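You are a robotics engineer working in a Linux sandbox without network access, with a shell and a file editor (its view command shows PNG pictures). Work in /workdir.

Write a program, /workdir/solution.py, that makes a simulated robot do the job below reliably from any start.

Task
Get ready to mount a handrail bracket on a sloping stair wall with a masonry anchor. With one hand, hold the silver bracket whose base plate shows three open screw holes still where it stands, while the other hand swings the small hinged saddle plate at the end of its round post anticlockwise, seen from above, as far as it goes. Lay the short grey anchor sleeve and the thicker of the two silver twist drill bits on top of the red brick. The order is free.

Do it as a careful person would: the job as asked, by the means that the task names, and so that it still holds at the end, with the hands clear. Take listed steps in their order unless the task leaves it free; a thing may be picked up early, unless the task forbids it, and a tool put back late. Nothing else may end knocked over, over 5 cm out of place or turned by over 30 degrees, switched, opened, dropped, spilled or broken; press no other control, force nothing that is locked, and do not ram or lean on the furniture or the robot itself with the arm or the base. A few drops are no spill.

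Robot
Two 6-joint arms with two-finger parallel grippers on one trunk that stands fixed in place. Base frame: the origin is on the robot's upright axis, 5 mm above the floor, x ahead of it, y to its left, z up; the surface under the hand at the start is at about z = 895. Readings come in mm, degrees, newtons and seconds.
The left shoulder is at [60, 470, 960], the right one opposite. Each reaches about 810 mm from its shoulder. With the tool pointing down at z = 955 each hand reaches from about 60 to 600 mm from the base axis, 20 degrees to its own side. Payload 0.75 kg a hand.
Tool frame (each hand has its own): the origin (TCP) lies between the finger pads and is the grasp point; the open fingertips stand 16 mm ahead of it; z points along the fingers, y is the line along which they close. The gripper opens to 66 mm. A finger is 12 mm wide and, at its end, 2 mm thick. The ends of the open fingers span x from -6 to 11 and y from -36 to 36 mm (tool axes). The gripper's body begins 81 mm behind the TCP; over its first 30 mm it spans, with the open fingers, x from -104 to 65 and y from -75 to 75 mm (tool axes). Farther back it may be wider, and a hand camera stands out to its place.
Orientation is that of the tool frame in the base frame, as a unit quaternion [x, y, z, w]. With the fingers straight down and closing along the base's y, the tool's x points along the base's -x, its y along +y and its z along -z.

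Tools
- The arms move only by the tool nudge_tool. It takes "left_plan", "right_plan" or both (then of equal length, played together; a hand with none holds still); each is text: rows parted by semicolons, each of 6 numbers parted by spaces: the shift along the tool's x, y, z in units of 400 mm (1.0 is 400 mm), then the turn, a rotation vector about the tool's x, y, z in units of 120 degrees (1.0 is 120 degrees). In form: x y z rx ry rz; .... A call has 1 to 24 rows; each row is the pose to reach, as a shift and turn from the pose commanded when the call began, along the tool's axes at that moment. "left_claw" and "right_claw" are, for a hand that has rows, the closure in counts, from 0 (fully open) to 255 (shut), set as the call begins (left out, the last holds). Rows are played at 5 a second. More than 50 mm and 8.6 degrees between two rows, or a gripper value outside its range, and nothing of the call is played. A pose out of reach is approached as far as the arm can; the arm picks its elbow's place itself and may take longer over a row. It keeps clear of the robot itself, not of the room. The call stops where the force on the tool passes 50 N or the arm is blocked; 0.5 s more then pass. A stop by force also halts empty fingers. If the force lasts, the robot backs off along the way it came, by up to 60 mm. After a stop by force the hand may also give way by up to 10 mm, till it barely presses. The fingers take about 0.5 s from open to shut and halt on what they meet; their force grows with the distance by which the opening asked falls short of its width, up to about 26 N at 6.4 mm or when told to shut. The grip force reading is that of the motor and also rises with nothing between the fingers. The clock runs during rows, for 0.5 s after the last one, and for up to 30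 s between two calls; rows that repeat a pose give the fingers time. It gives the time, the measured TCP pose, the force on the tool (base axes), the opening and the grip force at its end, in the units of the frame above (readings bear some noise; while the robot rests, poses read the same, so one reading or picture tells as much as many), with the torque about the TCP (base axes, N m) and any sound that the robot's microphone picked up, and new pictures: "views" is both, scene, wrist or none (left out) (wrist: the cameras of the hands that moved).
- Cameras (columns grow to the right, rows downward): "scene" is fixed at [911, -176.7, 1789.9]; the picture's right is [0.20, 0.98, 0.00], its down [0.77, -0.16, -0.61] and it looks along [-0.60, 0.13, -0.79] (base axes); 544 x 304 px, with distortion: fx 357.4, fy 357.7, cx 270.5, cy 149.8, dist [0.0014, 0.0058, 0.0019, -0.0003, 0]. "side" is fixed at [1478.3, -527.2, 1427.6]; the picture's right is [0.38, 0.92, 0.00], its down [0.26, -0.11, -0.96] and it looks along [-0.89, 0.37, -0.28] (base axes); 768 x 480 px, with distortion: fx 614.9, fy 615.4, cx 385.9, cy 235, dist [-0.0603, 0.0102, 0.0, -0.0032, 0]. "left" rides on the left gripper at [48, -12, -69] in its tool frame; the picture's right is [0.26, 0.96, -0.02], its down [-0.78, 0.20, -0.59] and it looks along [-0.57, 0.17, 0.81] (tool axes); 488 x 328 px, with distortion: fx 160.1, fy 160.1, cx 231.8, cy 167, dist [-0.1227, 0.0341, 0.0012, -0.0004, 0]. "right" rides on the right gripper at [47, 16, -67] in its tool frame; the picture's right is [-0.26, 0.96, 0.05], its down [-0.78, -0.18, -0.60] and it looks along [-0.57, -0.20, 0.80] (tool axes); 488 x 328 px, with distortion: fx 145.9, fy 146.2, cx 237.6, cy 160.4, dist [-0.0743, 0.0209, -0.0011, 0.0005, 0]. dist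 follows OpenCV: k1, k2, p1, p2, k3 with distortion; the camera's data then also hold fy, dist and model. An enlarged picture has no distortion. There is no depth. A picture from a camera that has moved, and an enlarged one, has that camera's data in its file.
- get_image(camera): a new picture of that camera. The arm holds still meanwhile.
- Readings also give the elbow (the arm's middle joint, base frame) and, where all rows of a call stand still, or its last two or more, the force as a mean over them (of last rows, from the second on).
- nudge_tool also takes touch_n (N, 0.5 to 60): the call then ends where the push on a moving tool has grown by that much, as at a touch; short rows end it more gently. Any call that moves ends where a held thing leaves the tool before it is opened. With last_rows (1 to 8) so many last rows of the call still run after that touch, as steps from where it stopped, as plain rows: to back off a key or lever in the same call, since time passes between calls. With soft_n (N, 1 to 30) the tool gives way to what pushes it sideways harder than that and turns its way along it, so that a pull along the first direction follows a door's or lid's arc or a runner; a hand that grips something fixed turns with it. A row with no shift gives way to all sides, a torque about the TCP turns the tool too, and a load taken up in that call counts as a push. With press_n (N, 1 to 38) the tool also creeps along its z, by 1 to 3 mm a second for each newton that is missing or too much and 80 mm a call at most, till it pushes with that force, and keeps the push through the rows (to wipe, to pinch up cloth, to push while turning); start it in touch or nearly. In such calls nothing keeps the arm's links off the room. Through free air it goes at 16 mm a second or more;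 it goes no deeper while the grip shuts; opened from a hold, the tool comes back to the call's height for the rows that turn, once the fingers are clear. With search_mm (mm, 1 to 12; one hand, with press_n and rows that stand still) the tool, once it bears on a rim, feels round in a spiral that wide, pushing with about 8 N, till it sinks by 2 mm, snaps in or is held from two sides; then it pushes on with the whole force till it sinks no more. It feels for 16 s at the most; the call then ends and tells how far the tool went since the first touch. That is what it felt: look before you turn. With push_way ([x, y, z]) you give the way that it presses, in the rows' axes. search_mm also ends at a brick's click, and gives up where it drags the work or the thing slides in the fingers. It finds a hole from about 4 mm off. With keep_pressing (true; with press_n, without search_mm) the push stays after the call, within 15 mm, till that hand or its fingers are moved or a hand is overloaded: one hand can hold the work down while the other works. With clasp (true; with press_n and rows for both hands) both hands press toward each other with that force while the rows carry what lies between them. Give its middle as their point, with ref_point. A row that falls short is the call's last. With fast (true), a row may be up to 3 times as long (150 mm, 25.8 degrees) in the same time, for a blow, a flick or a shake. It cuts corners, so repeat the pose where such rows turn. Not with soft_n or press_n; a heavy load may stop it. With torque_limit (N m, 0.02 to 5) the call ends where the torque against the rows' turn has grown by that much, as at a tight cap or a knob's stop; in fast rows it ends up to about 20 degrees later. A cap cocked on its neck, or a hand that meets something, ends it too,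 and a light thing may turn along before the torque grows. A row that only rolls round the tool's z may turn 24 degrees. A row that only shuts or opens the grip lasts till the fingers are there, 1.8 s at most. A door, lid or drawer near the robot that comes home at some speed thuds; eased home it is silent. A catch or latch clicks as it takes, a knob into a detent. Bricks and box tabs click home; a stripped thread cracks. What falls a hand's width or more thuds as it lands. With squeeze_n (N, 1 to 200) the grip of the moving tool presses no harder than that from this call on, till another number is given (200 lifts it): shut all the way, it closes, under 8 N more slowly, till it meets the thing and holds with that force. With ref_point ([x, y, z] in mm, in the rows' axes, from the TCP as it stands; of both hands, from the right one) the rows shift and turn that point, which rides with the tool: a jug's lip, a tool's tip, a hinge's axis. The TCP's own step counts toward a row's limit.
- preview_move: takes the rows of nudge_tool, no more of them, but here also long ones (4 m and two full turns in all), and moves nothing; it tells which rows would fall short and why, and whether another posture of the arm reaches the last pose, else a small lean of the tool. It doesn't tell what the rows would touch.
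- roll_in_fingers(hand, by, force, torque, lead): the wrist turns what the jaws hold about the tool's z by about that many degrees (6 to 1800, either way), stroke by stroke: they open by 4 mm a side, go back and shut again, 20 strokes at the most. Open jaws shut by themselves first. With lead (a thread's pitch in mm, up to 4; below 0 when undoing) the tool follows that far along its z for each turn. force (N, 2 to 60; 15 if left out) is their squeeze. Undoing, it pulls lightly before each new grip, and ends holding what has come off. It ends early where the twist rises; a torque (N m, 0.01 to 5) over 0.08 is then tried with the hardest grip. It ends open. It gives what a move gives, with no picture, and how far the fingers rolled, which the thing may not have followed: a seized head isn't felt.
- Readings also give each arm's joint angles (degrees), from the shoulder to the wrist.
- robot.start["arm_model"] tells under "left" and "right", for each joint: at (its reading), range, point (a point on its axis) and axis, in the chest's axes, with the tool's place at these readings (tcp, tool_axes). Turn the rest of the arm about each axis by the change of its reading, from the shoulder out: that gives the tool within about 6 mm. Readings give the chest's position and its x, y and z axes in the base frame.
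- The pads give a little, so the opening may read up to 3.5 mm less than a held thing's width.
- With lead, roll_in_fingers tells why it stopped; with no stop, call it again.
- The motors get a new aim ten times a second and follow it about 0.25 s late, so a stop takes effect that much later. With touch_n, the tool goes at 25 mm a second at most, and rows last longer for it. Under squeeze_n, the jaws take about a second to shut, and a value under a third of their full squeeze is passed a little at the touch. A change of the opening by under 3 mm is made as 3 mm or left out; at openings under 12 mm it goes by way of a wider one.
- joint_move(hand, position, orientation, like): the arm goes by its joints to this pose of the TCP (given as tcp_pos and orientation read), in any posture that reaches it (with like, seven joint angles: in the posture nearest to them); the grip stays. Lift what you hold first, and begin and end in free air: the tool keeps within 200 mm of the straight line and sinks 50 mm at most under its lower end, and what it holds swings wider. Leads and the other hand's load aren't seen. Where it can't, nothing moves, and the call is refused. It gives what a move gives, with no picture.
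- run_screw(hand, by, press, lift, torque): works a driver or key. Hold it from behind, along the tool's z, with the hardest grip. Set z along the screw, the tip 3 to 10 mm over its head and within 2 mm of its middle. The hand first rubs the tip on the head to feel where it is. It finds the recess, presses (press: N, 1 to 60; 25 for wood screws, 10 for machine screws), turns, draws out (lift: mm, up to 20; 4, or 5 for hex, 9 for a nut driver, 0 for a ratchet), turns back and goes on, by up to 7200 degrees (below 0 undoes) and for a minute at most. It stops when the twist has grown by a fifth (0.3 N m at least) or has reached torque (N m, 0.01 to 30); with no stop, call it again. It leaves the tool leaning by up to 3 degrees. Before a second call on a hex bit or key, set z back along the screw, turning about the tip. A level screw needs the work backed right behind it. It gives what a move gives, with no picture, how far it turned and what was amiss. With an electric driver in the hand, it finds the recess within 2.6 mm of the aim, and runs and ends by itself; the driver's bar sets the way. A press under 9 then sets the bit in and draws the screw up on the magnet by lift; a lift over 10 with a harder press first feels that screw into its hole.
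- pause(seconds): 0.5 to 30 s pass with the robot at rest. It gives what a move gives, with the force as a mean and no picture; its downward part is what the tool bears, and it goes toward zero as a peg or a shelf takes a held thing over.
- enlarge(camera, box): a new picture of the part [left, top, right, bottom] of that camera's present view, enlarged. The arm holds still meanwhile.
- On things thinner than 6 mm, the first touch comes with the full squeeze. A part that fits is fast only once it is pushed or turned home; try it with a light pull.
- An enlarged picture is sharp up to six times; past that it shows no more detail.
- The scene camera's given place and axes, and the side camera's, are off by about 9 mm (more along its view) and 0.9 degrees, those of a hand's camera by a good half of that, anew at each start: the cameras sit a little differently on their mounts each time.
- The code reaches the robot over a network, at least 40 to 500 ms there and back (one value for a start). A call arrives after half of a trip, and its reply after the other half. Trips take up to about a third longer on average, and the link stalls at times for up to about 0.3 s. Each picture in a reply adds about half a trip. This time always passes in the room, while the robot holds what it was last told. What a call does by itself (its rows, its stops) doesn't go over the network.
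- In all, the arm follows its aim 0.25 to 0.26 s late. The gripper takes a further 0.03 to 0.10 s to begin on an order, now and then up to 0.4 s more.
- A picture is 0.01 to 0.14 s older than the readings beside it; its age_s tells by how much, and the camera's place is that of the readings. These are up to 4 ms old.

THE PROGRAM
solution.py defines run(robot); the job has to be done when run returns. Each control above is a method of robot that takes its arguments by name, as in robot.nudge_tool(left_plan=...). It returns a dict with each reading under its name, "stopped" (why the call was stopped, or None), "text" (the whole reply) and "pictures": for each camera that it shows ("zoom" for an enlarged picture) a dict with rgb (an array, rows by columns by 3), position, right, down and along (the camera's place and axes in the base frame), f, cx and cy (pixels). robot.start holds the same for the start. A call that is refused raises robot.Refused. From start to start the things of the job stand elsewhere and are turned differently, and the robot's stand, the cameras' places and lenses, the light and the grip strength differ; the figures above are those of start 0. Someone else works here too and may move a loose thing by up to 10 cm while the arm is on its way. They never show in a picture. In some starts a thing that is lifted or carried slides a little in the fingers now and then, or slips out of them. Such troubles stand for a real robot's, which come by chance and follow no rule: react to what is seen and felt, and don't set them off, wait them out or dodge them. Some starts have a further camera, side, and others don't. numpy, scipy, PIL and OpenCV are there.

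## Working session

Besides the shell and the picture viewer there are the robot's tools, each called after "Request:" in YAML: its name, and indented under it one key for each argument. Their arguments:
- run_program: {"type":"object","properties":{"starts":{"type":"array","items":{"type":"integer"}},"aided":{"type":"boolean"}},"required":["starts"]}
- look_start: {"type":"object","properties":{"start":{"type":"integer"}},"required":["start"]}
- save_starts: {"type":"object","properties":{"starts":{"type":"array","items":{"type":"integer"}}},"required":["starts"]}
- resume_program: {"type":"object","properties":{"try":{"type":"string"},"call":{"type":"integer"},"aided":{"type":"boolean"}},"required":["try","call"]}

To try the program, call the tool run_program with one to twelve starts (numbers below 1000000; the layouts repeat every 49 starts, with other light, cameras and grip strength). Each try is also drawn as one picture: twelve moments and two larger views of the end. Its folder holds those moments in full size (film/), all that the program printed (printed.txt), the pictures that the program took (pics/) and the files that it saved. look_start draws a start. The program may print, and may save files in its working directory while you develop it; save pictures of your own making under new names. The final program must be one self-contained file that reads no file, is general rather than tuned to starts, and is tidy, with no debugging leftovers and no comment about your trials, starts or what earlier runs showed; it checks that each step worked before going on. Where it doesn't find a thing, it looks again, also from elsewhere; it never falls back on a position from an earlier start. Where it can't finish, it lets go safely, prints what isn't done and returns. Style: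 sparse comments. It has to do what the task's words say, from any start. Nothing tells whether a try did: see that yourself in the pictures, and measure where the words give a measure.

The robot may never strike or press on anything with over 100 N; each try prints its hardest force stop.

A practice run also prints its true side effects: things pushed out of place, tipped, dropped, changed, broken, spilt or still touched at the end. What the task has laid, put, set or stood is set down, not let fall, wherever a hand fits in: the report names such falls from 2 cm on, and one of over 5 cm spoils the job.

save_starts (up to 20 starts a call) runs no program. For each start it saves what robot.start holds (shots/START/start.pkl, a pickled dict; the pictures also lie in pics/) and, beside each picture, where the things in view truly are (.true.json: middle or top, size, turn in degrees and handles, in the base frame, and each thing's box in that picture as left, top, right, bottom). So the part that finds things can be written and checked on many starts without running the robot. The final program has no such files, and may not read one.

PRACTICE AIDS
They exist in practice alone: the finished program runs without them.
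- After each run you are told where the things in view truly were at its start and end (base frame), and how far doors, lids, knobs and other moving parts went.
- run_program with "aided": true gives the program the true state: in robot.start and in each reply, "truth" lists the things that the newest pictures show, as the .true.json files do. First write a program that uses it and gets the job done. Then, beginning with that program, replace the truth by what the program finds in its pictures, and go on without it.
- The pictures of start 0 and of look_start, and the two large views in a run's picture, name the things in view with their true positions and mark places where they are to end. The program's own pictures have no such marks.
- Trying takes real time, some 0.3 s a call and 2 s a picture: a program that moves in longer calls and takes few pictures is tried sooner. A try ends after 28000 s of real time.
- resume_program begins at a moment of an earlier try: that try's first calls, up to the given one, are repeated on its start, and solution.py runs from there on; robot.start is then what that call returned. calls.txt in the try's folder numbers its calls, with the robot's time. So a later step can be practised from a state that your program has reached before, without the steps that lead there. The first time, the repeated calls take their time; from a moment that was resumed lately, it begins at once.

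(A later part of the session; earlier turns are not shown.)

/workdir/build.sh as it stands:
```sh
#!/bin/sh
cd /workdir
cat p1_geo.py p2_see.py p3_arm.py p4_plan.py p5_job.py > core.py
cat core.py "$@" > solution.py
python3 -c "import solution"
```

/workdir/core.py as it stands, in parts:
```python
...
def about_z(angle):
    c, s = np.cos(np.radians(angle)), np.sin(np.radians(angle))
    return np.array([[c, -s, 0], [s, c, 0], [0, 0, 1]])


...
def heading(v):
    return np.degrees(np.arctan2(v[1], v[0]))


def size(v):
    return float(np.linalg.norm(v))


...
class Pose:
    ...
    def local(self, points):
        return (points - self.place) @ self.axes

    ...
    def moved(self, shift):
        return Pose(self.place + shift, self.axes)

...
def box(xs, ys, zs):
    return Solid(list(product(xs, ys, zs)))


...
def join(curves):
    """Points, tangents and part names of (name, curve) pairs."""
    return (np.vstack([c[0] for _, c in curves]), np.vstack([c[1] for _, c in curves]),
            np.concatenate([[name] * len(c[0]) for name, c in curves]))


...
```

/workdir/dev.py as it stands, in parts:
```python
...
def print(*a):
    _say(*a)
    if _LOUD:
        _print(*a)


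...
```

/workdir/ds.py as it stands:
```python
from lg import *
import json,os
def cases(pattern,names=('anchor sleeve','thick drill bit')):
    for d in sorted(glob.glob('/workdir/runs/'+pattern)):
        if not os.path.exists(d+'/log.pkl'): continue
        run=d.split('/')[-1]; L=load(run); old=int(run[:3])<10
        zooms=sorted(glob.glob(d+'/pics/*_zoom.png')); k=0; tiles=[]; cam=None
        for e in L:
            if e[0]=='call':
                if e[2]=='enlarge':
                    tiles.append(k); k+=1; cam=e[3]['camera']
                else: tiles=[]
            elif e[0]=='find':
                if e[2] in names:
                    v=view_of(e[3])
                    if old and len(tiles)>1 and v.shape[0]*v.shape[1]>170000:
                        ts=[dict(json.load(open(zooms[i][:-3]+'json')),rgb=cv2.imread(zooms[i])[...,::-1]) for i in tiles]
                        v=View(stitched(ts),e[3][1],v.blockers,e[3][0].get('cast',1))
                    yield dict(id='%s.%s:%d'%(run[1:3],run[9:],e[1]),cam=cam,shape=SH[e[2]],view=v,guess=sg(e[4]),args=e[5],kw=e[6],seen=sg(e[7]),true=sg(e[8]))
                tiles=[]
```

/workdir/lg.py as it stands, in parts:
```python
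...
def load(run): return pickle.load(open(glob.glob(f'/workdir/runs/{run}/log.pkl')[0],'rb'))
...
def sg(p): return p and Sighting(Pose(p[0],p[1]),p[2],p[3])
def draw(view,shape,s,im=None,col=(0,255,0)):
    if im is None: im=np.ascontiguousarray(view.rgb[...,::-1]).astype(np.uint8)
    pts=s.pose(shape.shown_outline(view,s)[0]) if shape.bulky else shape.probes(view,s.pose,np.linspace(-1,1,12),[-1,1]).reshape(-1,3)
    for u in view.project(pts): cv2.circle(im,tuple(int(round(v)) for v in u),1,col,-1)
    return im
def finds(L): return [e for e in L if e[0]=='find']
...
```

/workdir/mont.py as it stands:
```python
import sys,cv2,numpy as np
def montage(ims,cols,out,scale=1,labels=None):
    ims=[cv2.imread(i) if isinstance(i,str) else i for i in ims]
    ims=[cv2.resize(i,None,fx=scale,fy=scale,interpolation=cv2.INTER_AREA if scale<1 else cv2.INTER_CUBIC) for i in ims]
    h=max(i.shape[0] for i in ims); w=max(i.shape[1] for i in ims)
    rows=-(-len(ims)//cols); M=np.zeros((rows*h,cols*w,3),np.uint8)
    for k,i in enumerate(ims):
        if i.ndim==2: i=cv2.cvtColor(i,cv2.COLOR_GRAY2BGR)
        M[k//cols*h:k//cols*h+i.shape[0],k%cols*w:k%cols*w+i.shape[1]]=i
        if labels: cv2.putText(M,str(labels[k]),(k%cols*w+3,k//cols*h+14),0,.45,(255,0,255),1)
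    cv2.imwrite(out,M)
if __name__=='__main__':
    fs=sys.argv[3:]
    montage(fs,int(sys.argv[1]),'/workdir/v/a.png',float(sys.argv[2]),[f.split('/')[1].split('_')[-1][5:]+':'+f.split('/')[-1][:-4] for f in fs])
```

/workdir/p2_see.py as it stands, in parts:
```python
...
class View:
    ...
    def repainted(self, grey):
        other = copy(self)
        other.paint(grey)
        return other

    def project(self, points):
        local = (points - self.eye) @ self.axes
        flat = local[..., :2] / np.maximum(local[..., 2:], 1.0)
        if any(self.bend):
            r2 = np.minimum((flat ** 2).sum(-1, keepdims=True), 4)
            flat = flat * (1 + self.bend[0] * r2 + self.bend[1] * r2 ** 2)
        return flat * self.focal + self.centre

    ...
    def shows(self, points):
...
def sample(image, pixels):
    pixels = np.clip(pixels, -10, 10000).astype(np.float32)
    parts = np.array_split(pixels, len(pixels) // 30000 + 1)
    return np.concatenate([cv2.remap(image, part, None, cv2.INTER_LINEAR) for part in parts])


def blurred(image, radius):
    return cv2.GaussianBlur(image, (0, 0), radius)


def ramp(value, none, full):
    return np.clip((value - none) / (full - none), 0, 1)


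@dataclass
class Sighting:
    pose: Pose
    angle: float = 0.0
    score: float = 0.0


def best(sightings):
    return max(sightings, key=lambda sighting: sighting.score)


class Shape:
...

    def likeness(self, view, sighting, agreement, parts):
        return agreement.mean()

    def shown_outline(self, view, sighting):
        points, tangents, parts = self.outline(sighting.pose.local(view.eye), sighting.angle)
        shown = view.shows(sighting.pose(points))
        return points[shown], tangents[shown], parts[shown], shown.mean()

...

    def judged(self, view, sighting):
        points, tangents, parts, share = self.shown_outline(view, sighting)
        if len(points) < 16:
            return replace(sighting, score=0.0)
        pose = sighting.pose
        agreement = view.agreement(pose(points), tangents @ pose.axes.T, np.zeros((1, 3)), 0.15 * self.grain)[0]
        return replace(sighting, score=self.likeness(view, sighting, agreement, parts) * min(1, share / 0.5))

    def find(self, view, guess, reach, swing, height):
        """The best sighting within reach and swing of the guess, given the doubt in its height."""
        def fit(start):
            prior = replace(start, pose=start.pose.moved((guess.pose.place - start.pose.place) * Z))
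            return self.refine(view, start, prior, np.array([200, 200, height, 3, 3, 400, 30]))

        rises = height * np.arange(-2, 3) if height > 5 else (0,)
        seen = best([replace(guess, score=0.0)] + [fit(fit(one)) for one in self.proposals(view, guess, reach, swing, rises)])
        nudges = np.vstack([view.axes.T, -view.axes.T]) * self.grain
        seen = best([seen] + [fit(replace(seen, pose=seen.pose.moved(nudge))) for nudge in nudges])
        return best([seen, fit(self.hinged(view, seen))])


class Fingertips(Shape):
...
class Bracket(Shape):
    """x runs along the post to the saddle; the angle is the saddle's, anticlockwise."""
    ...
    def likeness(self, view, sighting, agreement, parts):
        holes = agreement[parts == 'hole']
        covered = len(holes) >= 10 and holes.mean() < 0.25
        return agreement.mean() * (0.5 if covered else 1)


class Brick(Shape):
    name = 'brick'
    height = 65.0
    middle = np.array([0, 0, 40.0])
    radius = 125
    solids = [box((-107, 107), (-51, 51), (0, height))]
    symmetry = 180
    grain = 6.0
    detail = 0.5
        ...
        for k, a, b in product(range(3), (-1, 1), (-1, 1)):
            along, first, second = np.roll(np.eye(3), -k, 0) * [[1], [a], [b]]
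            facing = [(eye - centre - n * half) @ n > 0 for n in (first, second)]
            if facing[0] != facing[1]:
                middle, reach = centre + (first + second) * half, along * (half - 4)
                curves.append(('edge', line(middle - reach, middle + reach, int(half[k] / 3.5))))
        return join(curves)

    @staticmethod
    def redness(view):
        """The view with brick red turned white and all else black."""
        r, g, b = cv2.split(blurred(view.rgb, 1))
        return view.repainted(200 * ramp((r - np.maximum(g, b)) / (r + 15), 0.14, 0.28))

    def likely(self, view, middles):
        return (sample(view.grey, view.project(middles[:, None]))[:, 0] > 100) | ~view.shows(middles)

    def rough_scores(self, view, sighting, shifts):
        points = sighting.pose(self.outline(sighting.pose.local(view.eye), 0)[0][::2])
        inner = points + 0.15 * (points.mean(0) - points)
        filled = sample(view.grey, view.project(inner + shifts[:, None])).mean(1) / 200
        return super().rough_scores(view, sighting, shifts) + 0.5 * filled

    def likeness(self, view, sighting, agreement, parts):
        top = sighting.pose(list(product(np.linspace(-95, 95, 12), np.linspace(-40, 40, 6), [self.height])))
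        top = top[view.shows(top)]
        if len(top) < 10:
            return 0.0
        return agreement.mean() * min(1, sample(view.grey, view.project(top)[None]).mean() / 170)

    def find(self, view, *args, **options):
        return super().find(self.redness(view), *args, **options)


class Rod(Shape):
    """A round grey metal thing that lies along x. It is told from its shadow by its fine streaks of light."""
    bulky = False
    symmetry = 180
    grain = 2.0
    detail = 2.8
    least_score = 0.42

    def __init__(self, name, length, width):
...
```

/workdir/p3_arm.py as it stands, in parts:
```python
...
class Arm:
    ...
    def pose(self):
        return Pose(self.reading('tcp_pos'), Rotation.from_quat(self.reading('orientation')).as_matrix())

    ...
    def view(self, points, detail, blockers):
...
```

```bash
cd /workdir && cp p2_see.py p2_old.txt && python3 - <<'E'
s=open('p2_see.py').read()
a=s.index('class Rod(Shape)')
s=s[:a]+'''def morphed(image, operation, diameter):
    return cv2.morphologyEx(image, operation, cv2.getStructuringElement(cv2.MORPH_ELLIPSE, (diameter, diameter)))


class Chart:
    """A view redrawn to scale on a level plane, with the patches of fine streaks that bare metal shows."""
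    pitch = 0.4

    def __init__(self, view, centre, radius):
        self.view, self.corner = view, centre - [radius, radius, 0]
        ticks = self.pitch * np.arange(5 * int(2 * radius / self.pitch / 5))
        grid = self.corner + np.dstack(np.meshgrid(ticks, ticks, 0))
        pixels = view.project(grid)
        shown = view.shows(grid[2::5, 2::5]).repeat(5, 0).repeat(5, 1)
        self.shown = morphed(shown.astype(np.uint8), cv2.MORPH_ERODE, 7)
        self.rgb = sample(view.rgb, pixels)
        self.grey = np.log(sample(view.grey, pixels) + 30)
        self.red = redness(self.rgb)
        self.streaks = [(morphed(self.grey, cv2.MORPH_CLOSE, n) - morphed(self.grey, cv2.MORPH_OPEN, n))
                        * self.shown * (1 - self.red) for n in (9, 15)]

    def at(self, image, points):
        return sample(image, (points - self.corner)[..., :2] / self.pitch)

    def patches(self, area):
        for streaks, level in product(self.streaks, np.geomspace(0.025, 0.25, 7)):
            mask = morphed(morphed((streaks > level).astype(np.uint8), cv2.MORPH_CLOSE, 5), cv2.MORPH_OPEN, 7)
            _, labels, stats, _ = cv2.connectedComponentsWithStats(mask)
            for label, (x, y, width, height, count) in enumerate(stats):
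                if label and 0.4 < count * self.pitch ** 2 / area < 2.8:
                    rows, columns = np.nonzero(labels[y:y + height, x:x + width] == label)
                    yield self.corner + self.pitch * np.column_stack([columns + x, rows + y, 0 * rows])


class Rod:
    """A round thing of grey metal that lies along x. Its origin is on the surface under its middle."""
    bulky = False
    symmetry = 180
    detail = 2.8
    least_score = 0.3

    def __init__(self, name, length, width):
        self.name, self.length, self.width = name, length, width
        self.middle, self.radius = Z * width / 2, length / 2
        self.solids = [box((-length / 2, length / 2), (-width / 2, width / 2), (0, width))]

    def measured(self, chart, patch, height):
        centre = patch.mean(0)
        frame = Pose(centre, about_z(heading(np.linalg.eigh(np.cov(patch[:, :2].T))[1][:, 1])))
        along, across, _ = frame.local(patch).T
        ends = np.array([along.min(), along.max()])
        ray = frame.local(chart.view.eye)

        def probe(image, xs, ys):
            return chart.at(image, frame(np.dstack(np.meshgrid(xs, ys, 0))))

        caps = self.width / 2 * np.abs(ray[0] - ends) / ray[2]
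        beyond = ends[:, None] + np.outer([-1, 1], [2.5, 4, 5.5])
        free = np.array([probe(chart.shown, xs, [-2, 0, 2]).all() for xs in beyond])
        ends = ends + [1, -1] * (0.8 * caps + 0.5)
        inside = np.linspace(*ends, 30)
        slant = np.hypot(1, ray[1] / ray[2])
        core = np.array([-0.3, 0, 0.3]) * self.width
        strength = np.median(probe(chart.streaks[1], inside, core))
        colour = probe(chart.rgb, inside, core).mean((0, 1))
        body = probe(chart.grey, np.arange(ends[0] + 3, ends[1] - 3, 0.4), np.arange(-10, 10, 0.4) * slant)
        gy, gx = np.gradient(body)
        fine = np.abs(np.gradient(gy, axis=0)).mean(1); fx = np.abs(gx).mean(1)
        t = dict(length=np.ptp(ends), width=across.std() * 12 ** 0.5 / slant, free=free.sum(), strength=strength,
                 rough=np.ptp(across) / (across.std() * 12 ** 0.5),
                 runs_on=max(probe(chart.streaks[1], xs, core).mean(0).min() for xs in beyond) / strength,
                 lengthwise=np.abs(gy[17:33]).mean() / np.abs(gx[17:33]).mean(), tint=np.ptp(colour) / colour.mean(),
                 fine=(fine > fine.min() + 0.35 * np.ptp(fine)).sum() * 0.4, fx=(fx > fx.min() + 0.35 * np.ptp(fx)).sum() * 0.4,
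                 light=colour.mean() / probe(chart.rgb, inside, [-14, 14]).mean(2).mean(1).max(),
                 sides=np.median(probe(chart.streaks[0], inside, [-11, 11]), axis=1).max() / strength)
        return Sighting(Pose(frame(ends.mean() * X) - self.middle, frame.axes)), t

    def candidates(self, view, guess, reach, swing, height):
        chart = Chart(view, guess.pose(self.middle), reach + self.radius + 20)
        return [self.measured(chart, patch, height) for patch in chart.patches(self.length * self.width)]

    def find(self): pass


FINGERTIPS, BRACKET, BRICK = Fingertips(), Bracket(), Brick()
SLEEVE, BIT = Rod('anchor sleeve', 38, 9.3), Rod('thick drill bit', 102, 8)

'''
s=s.replace('''    @staticmethod
    def redness(view):
        """The view with brick red turned white and all else black."""
        r, g, b = cv2.split(blurred(view.rgb, 1))
        return view.repainted(200 * ramp((r - np.maximum(g, b)) / (r + 15), 0.14, 0.28))

''','')
s=s.replace("super().find(self.redness(view), *args, **options)","super().find(view.repainted(200 * redness(view.rgb)), *args)").replace("def find(self, view, *args, **options)","def find(self, view, *args)")
s=s.replace('''@dataclass
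class Sighting''','''def redness(rgb):
    r, g, b = cv2.split(blurred(rgb, 1))
    return ramp((r - np.maximum(g, b)) / (r + 15), 0.14, 0.28)


@dataclass
class Sighting''')
open('p2_see.py','w').write(s)
E
./build.sh dev.py
cat > t8.py <<'E'
from ds import *
import time
R=[];t0=time.time()
for c in cases(sys.argv[1]):
    v,t,sh=c['view'],c['true'],c['shape']
    reach=c['args'][0]
    g=Sighting(Pose(np.r_[c['guess'].pose.place[:2],t.pose.place[2]]))
    cs=sh.candidates(v,g,reach+10,180,5)
    for s,f in cs:
        yaw=abs((heading(s.pose.axes[:,0])-heading(t.pose.axes[:,0])+90)%180-90)
        ok=size(s.pose.place-t.pose.place)<40 and yaw<9
        gr=np.dstack(list(np.meshgrid(np.arange(-60,60,.5),np.arange(-15,15,.5)))+[np.full((60,240),4.5)])
        R.append(dict(f,id=c['id'],name=sh.name,ok=ok,place=s.pose.place,im=sample(v.rgb,v.project(s.pose(gr))).clip(0,255).astype(np.uint8)[...,::-1]))
pickle.dump(R,open('R.pkl','wb')); print(len(R),time.time()-t0)
for n,L in(('anchor sleeve',38),('thick drill bit',102)):
  for ok in(1,0):
    S=[r for r in R if r['name']==n and r['ok']==ok and abs(r['length']/L-1)<.25]
    print(n,ok,len(S))
    for k in S[0]:
        if k in('id','name','ok','im','place'): continue
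        print('  %-10s'%k,np.percentile([r[k] for r in S],[2,10,50,90,98]).round(2))
E
python3 t8.py '00[789]*'
```

```text
2398 19.922016143798828
anchor sleeve 1 247
  length     [29.33 31.13 37.37 39.21 41.8 ]
  width      [ 6.95  7.63 10.07 13.07 15.03]
  free       [1. 2. 2. 2. 2.]
  strength   [0.13 0.14 0.25 0.41 0.5 ]
  rough      [1.09 1.13 1.19 1.32 1.5 ]
  runs_on    [0.   0.   0.02 0.08 0.63]
  lengthwise [ 2.85  3.47  5.52  8.03 11.83]
  tint       [0.   0.05 0.1  0.16 0.18]
  fine       [ 4.37  5.2   6.8   9.6  11.2 ]
  fx         [ 6.   8.  10.  11.2 12.4]
  light      [0.75 0.76 0.86 1.61 1.88]
  sides      [0.   0.   0.02 0.03 0.04]
anchor sleeve 0 342
  length     [28.62 29.73 37.85 45.44 47.09]
  width      [ 3.27  4.51  7.61 16.88 22.96]
  free       [0. 0. 1. 2. 2.]
  strength   [0.01 0.04 0.14 0.59 0.82]
  rough      [1.07 1.14 1.31 1.49 1.61]
  runs_on    [0.   0.01 0.18 0.99 2.35]
  lengthwise [ 0.67  0.88  2.2  11.69 21.42]
  tint       [0.03 0.04 0.11 0.25 0.45]
  fine       [ 1.6   2.8   6.   10.36 14.87]
  fx         [ 1.2  3.6  6.  14.  16. ]
  light      [0.35 0.45 0.71 1.07 1.83]
  sides      [0.   0.01 0.04 0.26 0.79]
thick drill bit 1 285
  length     [ 77.58  82.75  98.57 102.83 104.85]
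  width      [ 5.95  6.44  9.99 13.16 14.65]
  free       [0.  0.4 2.  2.  2. ]
  strength   [0.16 0.18 0.27 0.34 0.39]
  rough      [1.1  1.13 1.21 1.37 1.45]
  runs_on    [0.   0.   0.02 0.08 0.36]
  lengthwise [3.04 3.33 3.91 4.54 4.84]
  tint       [0.01 0.01 0.1  0.16 0.18]
  fine       [5.6 6.4 8.  8.8 9.6]
  fx         [5.6 7.2 8.  8.4 9.2]
  light      [0.68 0.71 0.81 1.41 1.74]
  sides      [0.   0.   0.   0.01 0.01]
thick drill bit 0 58
  length     [ 77.36  79.96  92.12 107.49 113.84]
  width      [ 6.72 12.36 21.65 25.1  32.29]
  free       [0.14 1.   2.   2.   2.  ]
  strength   [0.01 0.04 0.16 0.25 0.26]
  rough      [1.2  1.35 1.46 1.57 1.69]
  runs_on    [0.   0.02 0.06 0.26 0.7 ]
  lengthwise [ 0.89  1.32  2.79  4.76 11.37]
  tint       [0.01 0.08 0.11 0.14 0.21]
  fine       [ 2.06  4.96 13.   14.64 18.  ]
  fx         [ 3.37  6.68 12.   18.4  19.14]
  light      [0.55 0.67 0.82 0.94 1.01]
  sides      [0.   0.01 0.04 0.24 0.95]
```

```bash
cd /workdir && cat > t9.py <<'E'
from ds import *
R=pickle.load(open('R.pkl','rb')); ims=[];lab=[];K=[]
for r in R:
    L=38 if 'sle' in r['name'] else 102
    if r['ok'] or abs(r['length']/L-1)>.2 or r['strength']<.05 or r['free']<1 or r['width']>17 or r['runs_on']>.5: continue
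    if any(k[0]==r['id'] and size(k[1]-r['place'])<12 for k in K): continue
    K.append((r['id'],r['place']))
    im=np.vstack([np.zeros((18,240,3),np.uint8),r['im'],np.zeros((16,240,3),np.uint8)])
    cv2.putText(im,'s%.2f ro%.2f lw%.1f t%.2f li%.2f sd%.2f'%tuple(r[k] for k in('strength','runs_on','lengthwise','tint','light','sides')),(0,90),0,.36,(255,255,255),1)
    ims.append(im); lab.append(r['id']+' L%.0f w%.0f f%d fx%.1f'%tuple(r[k] for k in('length','width','free','fx')))
montage(ims,6,'v/a.png',1,lab); print(len(ims))
E
python3 t9.py
```

```text
36
```

View /workdir/v/a.png

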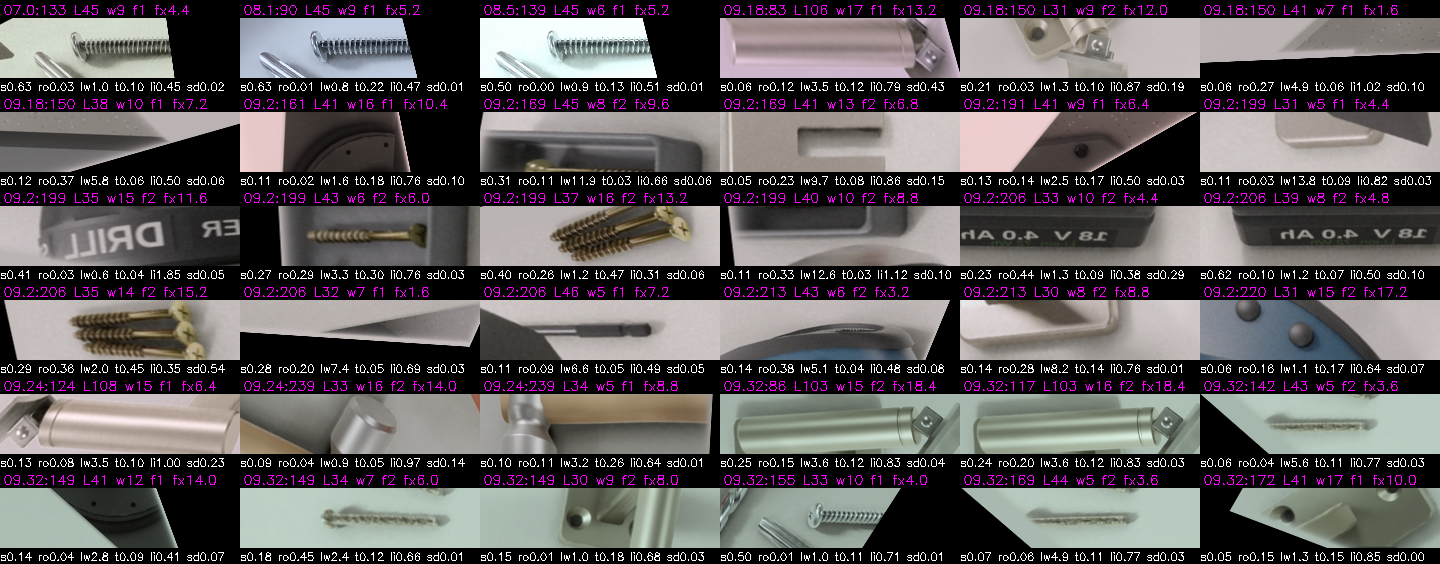

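```bash
cd /workdir && python3 - <<'E'
s=open('p2_see.py').read()
a=s.index('    def measured(self, chart'); b=s.index('FINGERTIPS, BRACKET, BRICK =')
s=s[:a]+'''    def measured(self, chart, patch, height):
        """A patch taken for this rod. Its length tells the true height, as far as that is in doubt."""
        def probe(image, xs, ys):
            return chart.at(image, frame(np.dstack(np.meshgrid(xs, np.multiply(ys, slant), 0))))

        frame = Pose(patch.mean(0), about_z(heading(np.linalg.eigh(np.cov(patch[:, :2].T))[1][:, 1])))
        eye, along = frame.local(chart.view.eye), frame.local(patch)[:, 0]
        slant = np.hypot(1, eye[1] / eye[2])
        ends = np.array([along.min(), along.max()])
        beyond = ends[:, None] + np.outer([-1, 1], [2.5, 4, 5.5])
        ends += [1, -1] * (0.4 * self.width * np.abs(eye[0] - ends) / eye[2])
        xs, ys = np.arange(ends[0] + 2, ends[1] - 2, chart.pitch), np.arange(-10, 10, chart.pitch)
        if len(xs) < 20:
            return Sighting(frame)

        # A shadow is even along the rod, so the band that varies lengthwise is the metal itself.
        shown = probe(chart.shown, xs, ys)
        crosswise, lengthwise = (np.abs(np.gradient(probe(chart.grey, xs, ys))) * shown).sum(2) / (shown.sum(1) + 5)
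        band = ramp((lengthwise - lengthwise.min()) / (np.ptp(lengthwise) + 1e-6), 0.25, 0.45) + 1e-6
        frame = frame.moved(frame.axes[:, 1] * np.average(ys, weights=band) * slant)
        core, flanks = np.array([-0.3, 0, 0.3]) * self.width, [-12, 12]
        free = np.array([probe(chart.shown, stretch, core).all() for stretch in beyond])
        strength = np.median(probe(chart.streaks[1], xs, core)) + 1e-6
        runs_on = max(probe(chart.streaks[1], stretch, core).mean(0).min() for stretch in beyond) / strength
        colour = probe(chart.rgb, xs, core).mean((0, 1)) + 1
        ground = probe(chart.rgb, xs, flanks).mean((1, 2)).max() + 1
        excess = np.ptp(ends) / self.length - 1
        doubt = np.hypot(height / eye[2], 0.02 + 1.2 / self.length)

        if free.all() or excess > 0:
            fit = np.exp(-(excess / doubt) ** 2 / 10)
            middle = frame(ends.mean() * X + eye * excess * (height / eye[2] / doubt) ** 2)
        else:
            fit = 0.5 * free.any() * ramp(excess, -0.6, -0.2)
            middle = frame((ends + [self.radius, -self.radius])[free.argmax()] * X)
        checks = [fit, ramp(abs(band.sum() * chart.pitch / self.width - 1.05), 0.38, 0.2),
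                  ramp(band @ crosswise / (band @ lengthwise + 1e-6), 1.5, 2.6), ramp(strength, 0.05, 0.1),
                  ramp(runs_on, 0.4, 0.15), ramp(np.ptp(colour) / colour.mean(), 0.34, 0.22), ramp(colour / ground, 0.48, 0.62)]
        seen = Sighting(Pose(middle - self.middle, frame.axes), score=np.prod(checks),
                        on_red=probe(chart.red, xs, flanks).mean() > 0.55)
        seen.dbg = checks, np.ptp(ends), band.sum() * chart.pitch
        return seen

    def find(self, view, guess, reach, swing, height):
        chart = Chart(view, guess.pose(self.middle), reach + self.radius + 25)
        found = [self.measured(chart, patch, height) for patch in chart.patches(self.length * self.width)]
        yaws = [(heading(one.pose.axes[:, 0] @ guess.pose.axes) + 90) % 180 - 90 for one in found]
        found = [one for one, yaw in zip(found, yaws) if abs(yaw) < swing + 8 and one.score > 0]
        if not found:
            return replace(guess, score=0.0)
        lead = best(found)
        alike = [one for one in found if one.score > 0.8 * lead.score and size(one.pose.place - lead.pose.place) < 12]
        way = sum(one.pose.axes[:, 0] * np.sign(one.pose.axes[:, 0] @ lead.pose.axes[:, 0]) for one in alike)
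        way = way if way @ guess.pose.axes[:, 0] >= 0 else -way
        seen = replace(lead, pose=Pose(np.median([one.pose.place for one in alike], axis=0), about_z(heading(way))))
        seen.dbg = lead.dbg, len(alike), max([0] + [one.score for one in found if size(one.pose.place - lead.pose.place) > 20])
        return seen

    def confirms(self, view, sighting):
        return sighting.score > 0.55


'''+s[b:]
s=s.replace("    score: float = 0.0\n","    score: float = 0.0\n    on_red: bool = False\n")
a=s.index("    def likeness(self, view, sighting, agreement, parts):\n        holes"); b=s.index('class Brick')
s=s[:a]+'''    def confirms(self, view, sighting):
        """Only the bare bracket shows its screw holes."""
        agreement, parts, _ = self.agreement(view, sighting)
        return super().confirms(view, sighting) and agreement[parts == 'hole'].sum() > 0.25 * max(sum(parts == 'hole'), 8)


'''+s[b:]
a=s.index("    def judged("); b=s.index("    def find(self, view, guess, reach, swing, height):\n        \"\"\"The best")
s=s[:a]+'''    def agreement(self, view, sighting):
        points, tangents, parts, share = self.shown_outline(view, sighting)
        if len(points) < 16:
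            return np.zeros(len(points)), parts, 0.0
        pose = sighting.pose
        return view.agreement(pose(points), tangents @ pose.axes.T, np.zeros((1, 3)), 0.15 * self.grain)[0], parts, share

    def judged(self, view, sighting):
        agreement, _, share = self.agreement(view, sighting)
        return replace(sighting, score=share and agreement.mean() * self.likeness(view, sighting) * min(1, share / 0.5))

    def confirms(self, view, sighting):
        return sighting.score > self.least_score

'''+s[b:]
s=s.replace('''    def likeness(self, view, sighting, agreement, parts):
        return agreement.mean()
''','''    def likeness(self, view, sighting):
        return 1.0
''').replace("def likeness(self, view, sighting, agreement, parts):","def likeness(self, view, sighting):").replace("return agreement.mean() * min(1, sample(","return min(1, sample(")
open('p2_see.py','w').write(s)
E
./build.sh dev.py
cat > t8.py <<'E'
from ds import *
for c in cases(sys.argv[1]):
    v,t,sh=c['view'],c['true'],c['shape']
    reach=c['args'][0]
    g=Sighting(Pose(np.r_[c['guess'].pose.place[:2],t.pose.place[2]]))
    s=sh.find(v,g,reach+10,180,8)
    yaw=((heading(s.pose.axes[:,0])-heading(t.pose.axes[:,0])+90)%180-90)
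    d=s.pose.place-t.pose.place
    vis=v.shows(t.pose(np.array([X,-X])*(sh.radius+12))).all() and np.abs(t.pose.place-g.pose.place).max()<reach+20
    good=s.score>.8 and size(d)<40 and abs(yaw)<6 and s.dbg[2]<.3
    if s.score==0:
        if vis: print(c['id'],sh.name[-3:],'none')
    elif not good and (vis or s.score>.2) or len(sys.argv)>2: print(c['id'],sh.name[-3:],'%.2f'%s.score,d.round().astype(int),'y%.0f'%yaw,np.round(s.dbg[0][0],1),'L%.0f w%.1f'%s.dbg[0][1:],'n%d 2nd%.2f'%s.dbg[1:],'red'*int(s.on_red))
E
python3 t8.py '00[789]*'
python3 - <<'E'
from lg import *
for run in('009_start24','009_start18','009_start32'):
    L=load(run); last=None;p0=None;out=[]
    for e in finds(L):
        if e[2]!='bracket': continue
        t=sg(e[8]); p0=p0 or t.pose
        c=(*p0.local(t.pose.place)[:2].round().astype(int),int(round(heading(t.pose.axes[:,0]@p0.axes))),int(t.angle))
        if c!=last: out.append('%d:%d,%d y%d a%d'%(e[1],*c))
        last=c
    print(run,' | '.join(out))
E
```

```text
009_start24 9:0,0 y0 a0 | 29:0,-1 y2 a0 | 53:0,-1 y3 a0 | 56:1,-1 y3 a0 | 65:1,0 y4 a0 | 68:1,-1 y4 a1 | 71:1,0 y4 a3 | 74:1,0 y4 a15 | 77:1,0 y4 a20 | 80:1,0 y5 a25 | 83:1,0 y5 a27 | 85:1,0 y5 a31 | 88:2,1 y5 a35 | 91:2,1 y6 a38 | 94:2,2 y6 a38 | 97:3,2 y7 a40 | 102:2,-4 y5 a40 | 113:4,-9 y6 a40
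009_start18 9:0,0 y0 a0 | 28:1,0 y-3 a0 | 42:1,0 y-2 a0 | 45:-1,1 y-2 a0 | 48:-2,0 y-2 a7 | 51:3,-1 y-3 a40 | 54:4,-2 y-5 a39 | 61:6,0 y-4 a39 | 72:5,5 y-7 a39
009_start32 9:0,0 y0 a0 | 28:-1,2 y-1 a0 | 41:-1,1 y0 a0 | 44:-4,1 y0 a0 | 47:-4,1 y-1 a3 | 50:1,0 y-3 a40 | 53:0,0 y-3 a40 | 55:-3,0 y-3 a40 | 60:-2,0 y-3 a40 | 72:-1,-1 y-3 a40Traceback (most recent call last):
  File "/workdir/t8.py", line 6, in <module>
    s=sh.find(v,g,reach+10,180,8)
  File "/workdir/core.py", line 630, in find
    found = [self.measured(chart, patch, height) for patch in chart.patches(self.length * self.width)]
             ~~~~~~~~~~~~~^^^^^^^^^^^^^^^^^^^^^^
  File "/workdir/core.py", line 623, in measured
    seen = Sighting(Pose(middle - self.middle, frame.axes), score=np.prod(checks),
                                                                  ~~~~~~~^^^^^^^^
    return _wrapreduction(a, np.multiply, 'prod', axis, dtype, out,
                          keepdims=keepdims, initial=initial, where=where)
    return ufunc.reduce(obj, axis, dtype, out, **passkwargs)
           ~~~~~~~~~~~~^^^^^^^^^^^^^^^^^^^^^^^^^^^^^^^^^^^^^
ValueError: setting an array element with a sequence. The requested array has an inhomogeneous shape after 1 dimensions. The detected shape was (7,) + inhomogeneous part.
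```

```bash
cd /workdir && sed -i 's/ramp(colour \/ ground/ramp(colour.mean() \/ ground/' p2_see.py && ./build.sh dev.py && python3 t8.py '00[789]*'; cat > bm.py <<'E'
from lg import *
for run in sys.argv[1:]:
    L=load(run); p0=None;out=[];h0=None;last=None;r=None
    for e in L:
        if e[0]=='call' and 'left_tcp_pos' in e[4]: r=e[4]
        if e[0]!='find' or e[2]!='bracket': continue
        t=sg(e[8]); p0=p0 or t.pose
        g=np.array([-5,0,66]); side='left' if r is None or r['left_gripper_width']<=r['right_gripper_width'] else 'right'
        held=r and r[side+'_gripper_width']<25
        if held and h0 is None: h0=np.array(r[side+'_tcp_pos'])
        c=(*(p0.local(t.pose(g))-g)[:2].round().astype(int),int(round(heading(t.pose.axes[:,0]@p0.axes))),int(t.angle))
        if c!=last: out.append('%d:%d,%d y%d a%d'%(e[1],*c)+(' h%d,%d'%tuple(((r[side+'_tcp_pos']-h0)@p0.axes)[:2].round()) if held else ''))
        last=c
    print(run,' | '.join(out))
E
python3 bm.py 009_start24 009_start18
```

```text
07.0:89 bit 0.33 [-3 14  0] y0 [0.3 1.  1.  1.  1.  1.  1. ] L68 w7.0 n10 2nd0.01 
07.0:92 bit 0.37 [-2 14  0] y5 [0.4 1.  1.  1.  1.  1.  1. ] L71 w7.3 n2 2nd0.00 
07.0:133 eve 0.64 [  4  15 -12] y-2 [0.7 0.9 1.  1.  1.  1.  1. ] L31 w7.7 n4 2nd0.09 
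07.0:136 eve 0.63 [ 11  14 -12] y2 [0.6 1.  1.  1.  1.  1.  1. ] L25 w10.7 n5 2nd0.00 
08.1:64 bit 0.50 [-2 -3  0] y-2 [0.5 1.  1.  1.  1.  1.  1. ] L90 w7.6 n6 2nd0.00 
08.1:83 bit 0.35 [ 0 -4  0] y-2 [0.4 1.  1.  1.  1.  1.  1. ] L70 w8.1 n10 2nd0.00 red
08.1:125 eve 0.98 [ 1 -4 -3] y-1 [1. 1. 1. 1. 1. 1. 1.] L36 w9.2 n10 2nd0.72 red
08.5:91 bit 0.48 [ 3 -1  0] y-3 [0.5 1.  1.  1.  1.  1.  1. ] L80 w7.2 n6 2nd0.00 
08.5:141 eve 0.50 [ 2 -4  0] y-3 [0.5 1.  1.  1.  1.  1.  1. ] L37 w8.2 n1 2nd0.00 
08.5:152 eve none
09.18:93 bit 0.27 [-2 -1  0] y-2 [0.3 1.  1.  1.  1.  1.  1. ] L63 w9.5 n11 2nd0.00 
09.18:177 eve 0.74 [  4 -26  -1] y-3 [1.  1.  1.  0.8 1.  1.  1. ] L37 w10.0 n2 2nd0.04 
09.2:199 eve 0.47 [ 161 -342    0] y37 [0.5 1.  1.  1.  1.  1.  1. ] L30 w8.5 n3 2nd0.01 
09.24:194 eve 1.00 [-3 -2  3] y-1 [1. 1. 1. 1. 1. 1. 1.] L38 w9.7 n5 2nd0.41 
09.32:91 bit 0.50 [ -7 -13   0] y-1 [0.5 1.  1.  1.  1.  1.  1. ] L87 w7.5 n10 2nd0.00 
09.32:94 bit 0.31 [-15 -25   0] y0 [0.4 1.  1.  1.  0.7 1.  1. ] L77 w8.1 n1 2nd0.15 
09.32:122 bit 0.50 [ -7 -13   0] y-1 [0.5 1.  1.  1.  1.  1.  1. ] L84 w7.8 n9 2nd0.00 
009_start24 9:0,0 y0 a0 | 29:0,-1 y2 a0 h0,0 | 53:0,-1 y3 a0 h0,0 | 56:1,-1 y3 a0 h1,1 | 65:1,-1 y4 a0 h1,1 | 68:1,-1 y4 a1 h0,1 | 71:1,-1 y4 a3 h1,1 | 74:1,-1 y4 a15 h1,1 | 77:1,-1 y4 a20 h1,0 | 80:1,-1 y5 a25 h0,0 | 83:1,-1 y5 a27 h0,0 | 85:1,-1 y5 a31 h0,0 | 88:2,1 y5 a35 h1,1 | 91:2,1 y6 a38 h1,2 | 94:2,2 y6 a38 h1,2 | 97:3,1 y7 a40 h2,2 | 102:2,-5 y5 a40 h2,-3 | 113:4,-10 y6 a40
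009_start18 9:0,0 y0 a0 | 28:1,1 y-3 a0 h0,0 | 42:1,0 y-2 a0 h-1,1 | 45:-1,1 y-2 a0 h-2,1 | 48:-2,0 y-2 a7 h-4,1 | 51:3,-1 y-3 a40 h0,0 | 54:4,-1 y-5 a39 h3,-2 | 61:6,0 y-4 a39 h4,1 | 72:5,6 y-7 a39
```

```bash
cd /workdir && python3 t8.py '009*' v | cut -d'[' -f1,2 | awk '{printf "%s | ", $0} NR%3==0{print ""}' | tr -s ' '
```

```text
09.18:83 bit 1.00 [ 2 -2 2] y-1 | 09.18:89 bit 1.00 [-1 -1 0] y-1 | 09.18:93 bit 0.27 [-2 -1 0] y-2 | 
09.18:134 bit 0.97 [-4 5 -2] y-0 | 09.18:142 eve 1.00 [ 2 -2 1] y-3 | 09.18:150 eve 0.86 [ 4 -26 -1] y-2 | 
09.18:157 eve 1.00 [-1 0 3] y-3 | 09.18:169 eve 1.00 [ 2 -2 1] y-3 | 09.18:177 eve 0.74 [ 4 -26 -1] y-3 | 
09.18:184 eve 1.00 [ 1 -26 -1] y-4 | 09.2:81 bit 1.00 [ 1 -23 2] y-2 | 09.2:87 bit 1.00 [-1 -9 -2] y-3 | 
09.2:91 bit 1.00 [-1 -8 -1] y2 | 09.2:95 bit 0.98 [ 0 -6 -3] y2 | 09.2:139 bit 0.97 [ 8 4 -2] y-0 | 
09.2:147 eve 0.98 [ 3 -20 3] y-3 | 09.2:154 eve 0.99 [ 4 -16 3] y-4 | 09.2:161 eve 1.00 [ 0 -24 2] y-3 | 
09.2:169 eve 0.07 [ 274 -190 0] y45 | 09.2:184 eve 0.00 [229 340 -32] y14 | 09.2:191 eve 0.00 [-201 141 18] y-18 | 
09.2:199 eve 0.47 [ 161 -342 0] y37 | 09.2:206 eve 0.19 [-210 -422 0] y-52 | 09.2:213 eve 0.00 [ 75 -540 0] y54 | 
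09.2:220 eve 0.00 [ 139 -765 -12] y82 | 09.24:124 bit 0.99 [ -5 -13 4] y1 | 09.24:130 bit 1.00 [-2 -4 1] y-0 | 
09.24:134 bit 1.00 [-2 -3 2] y1 | 09.24:138 bit 1.00 [-2 -4 1] y3 | 09.24:180 bit 0.97 [ 0 8 -2] y-1 | 
09.24:188 eve 1.00 [ -4 -11 2] y-3 | 09.24:191 eve 1.00 [-3 -4 2] y-1 | 09.24:194 eve 1.00 [-3 -2 3] y-1 | 
09.24:197 eve 1.00 [-3 0 2] y-0 | 09.24:239 eve 1.00 [-2 11 0] y1 | 09.32:86 bit 0.98 [-13 -17 -5] y-0 | 
09.32:91 bit 0.50 [ -7 -13 0] y-1 | 09.32:94 bit 0.31 [-15 -25 0] y0 | 09.32:97 bit 0.11 [-12 66 -14] y46 | 
09.32:117 bit 0.99 [-12 -16 -6] y-0 | 09.32:122 bit 0.50 [ -7 -13 0] y-1 | 09.32:125 bit 0.11 [-22 -35 0] y0 | 
09.32:128 bit 0.16 [ 2 -6 0] y-2 | 09.32:142 eve 0.93 [-16 -19 3] y-1 | 09.32:149 eve 0.00 [ 26 -202 25] y18 | 
09.32:152 eve 0.98 [-2 -8 3] y-4 | 09.32:155 eve 1.00 [-1 -9 1] y-3 | 09.32:169 eve 0.97 [-15 -19 3] y-2 | 
09.32:172 eve 1.00 [-2 -3 3] y0 | 
```

```bash
cd /workdir
python3 - <<'E'
from ds import *
ims=[];lab=[]
for c in cases('00[89]*',('brick',)):
    if c['cam']=='scene': continue
    im=draw(c['view'],BRICK,c['seen']); im=draw(c['view'],BRICK,c['true'],im,(255,0,0)); ims.append(im); lab.append(c['id']+' %.2f %s'%(c['seen'].score,(c['seen'].pose.place-c['true'].pose.place).round()))
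montage(ims[-8:],4,'v/a.png',.8,lab[-8:])
E
```

```text
(no output)
```

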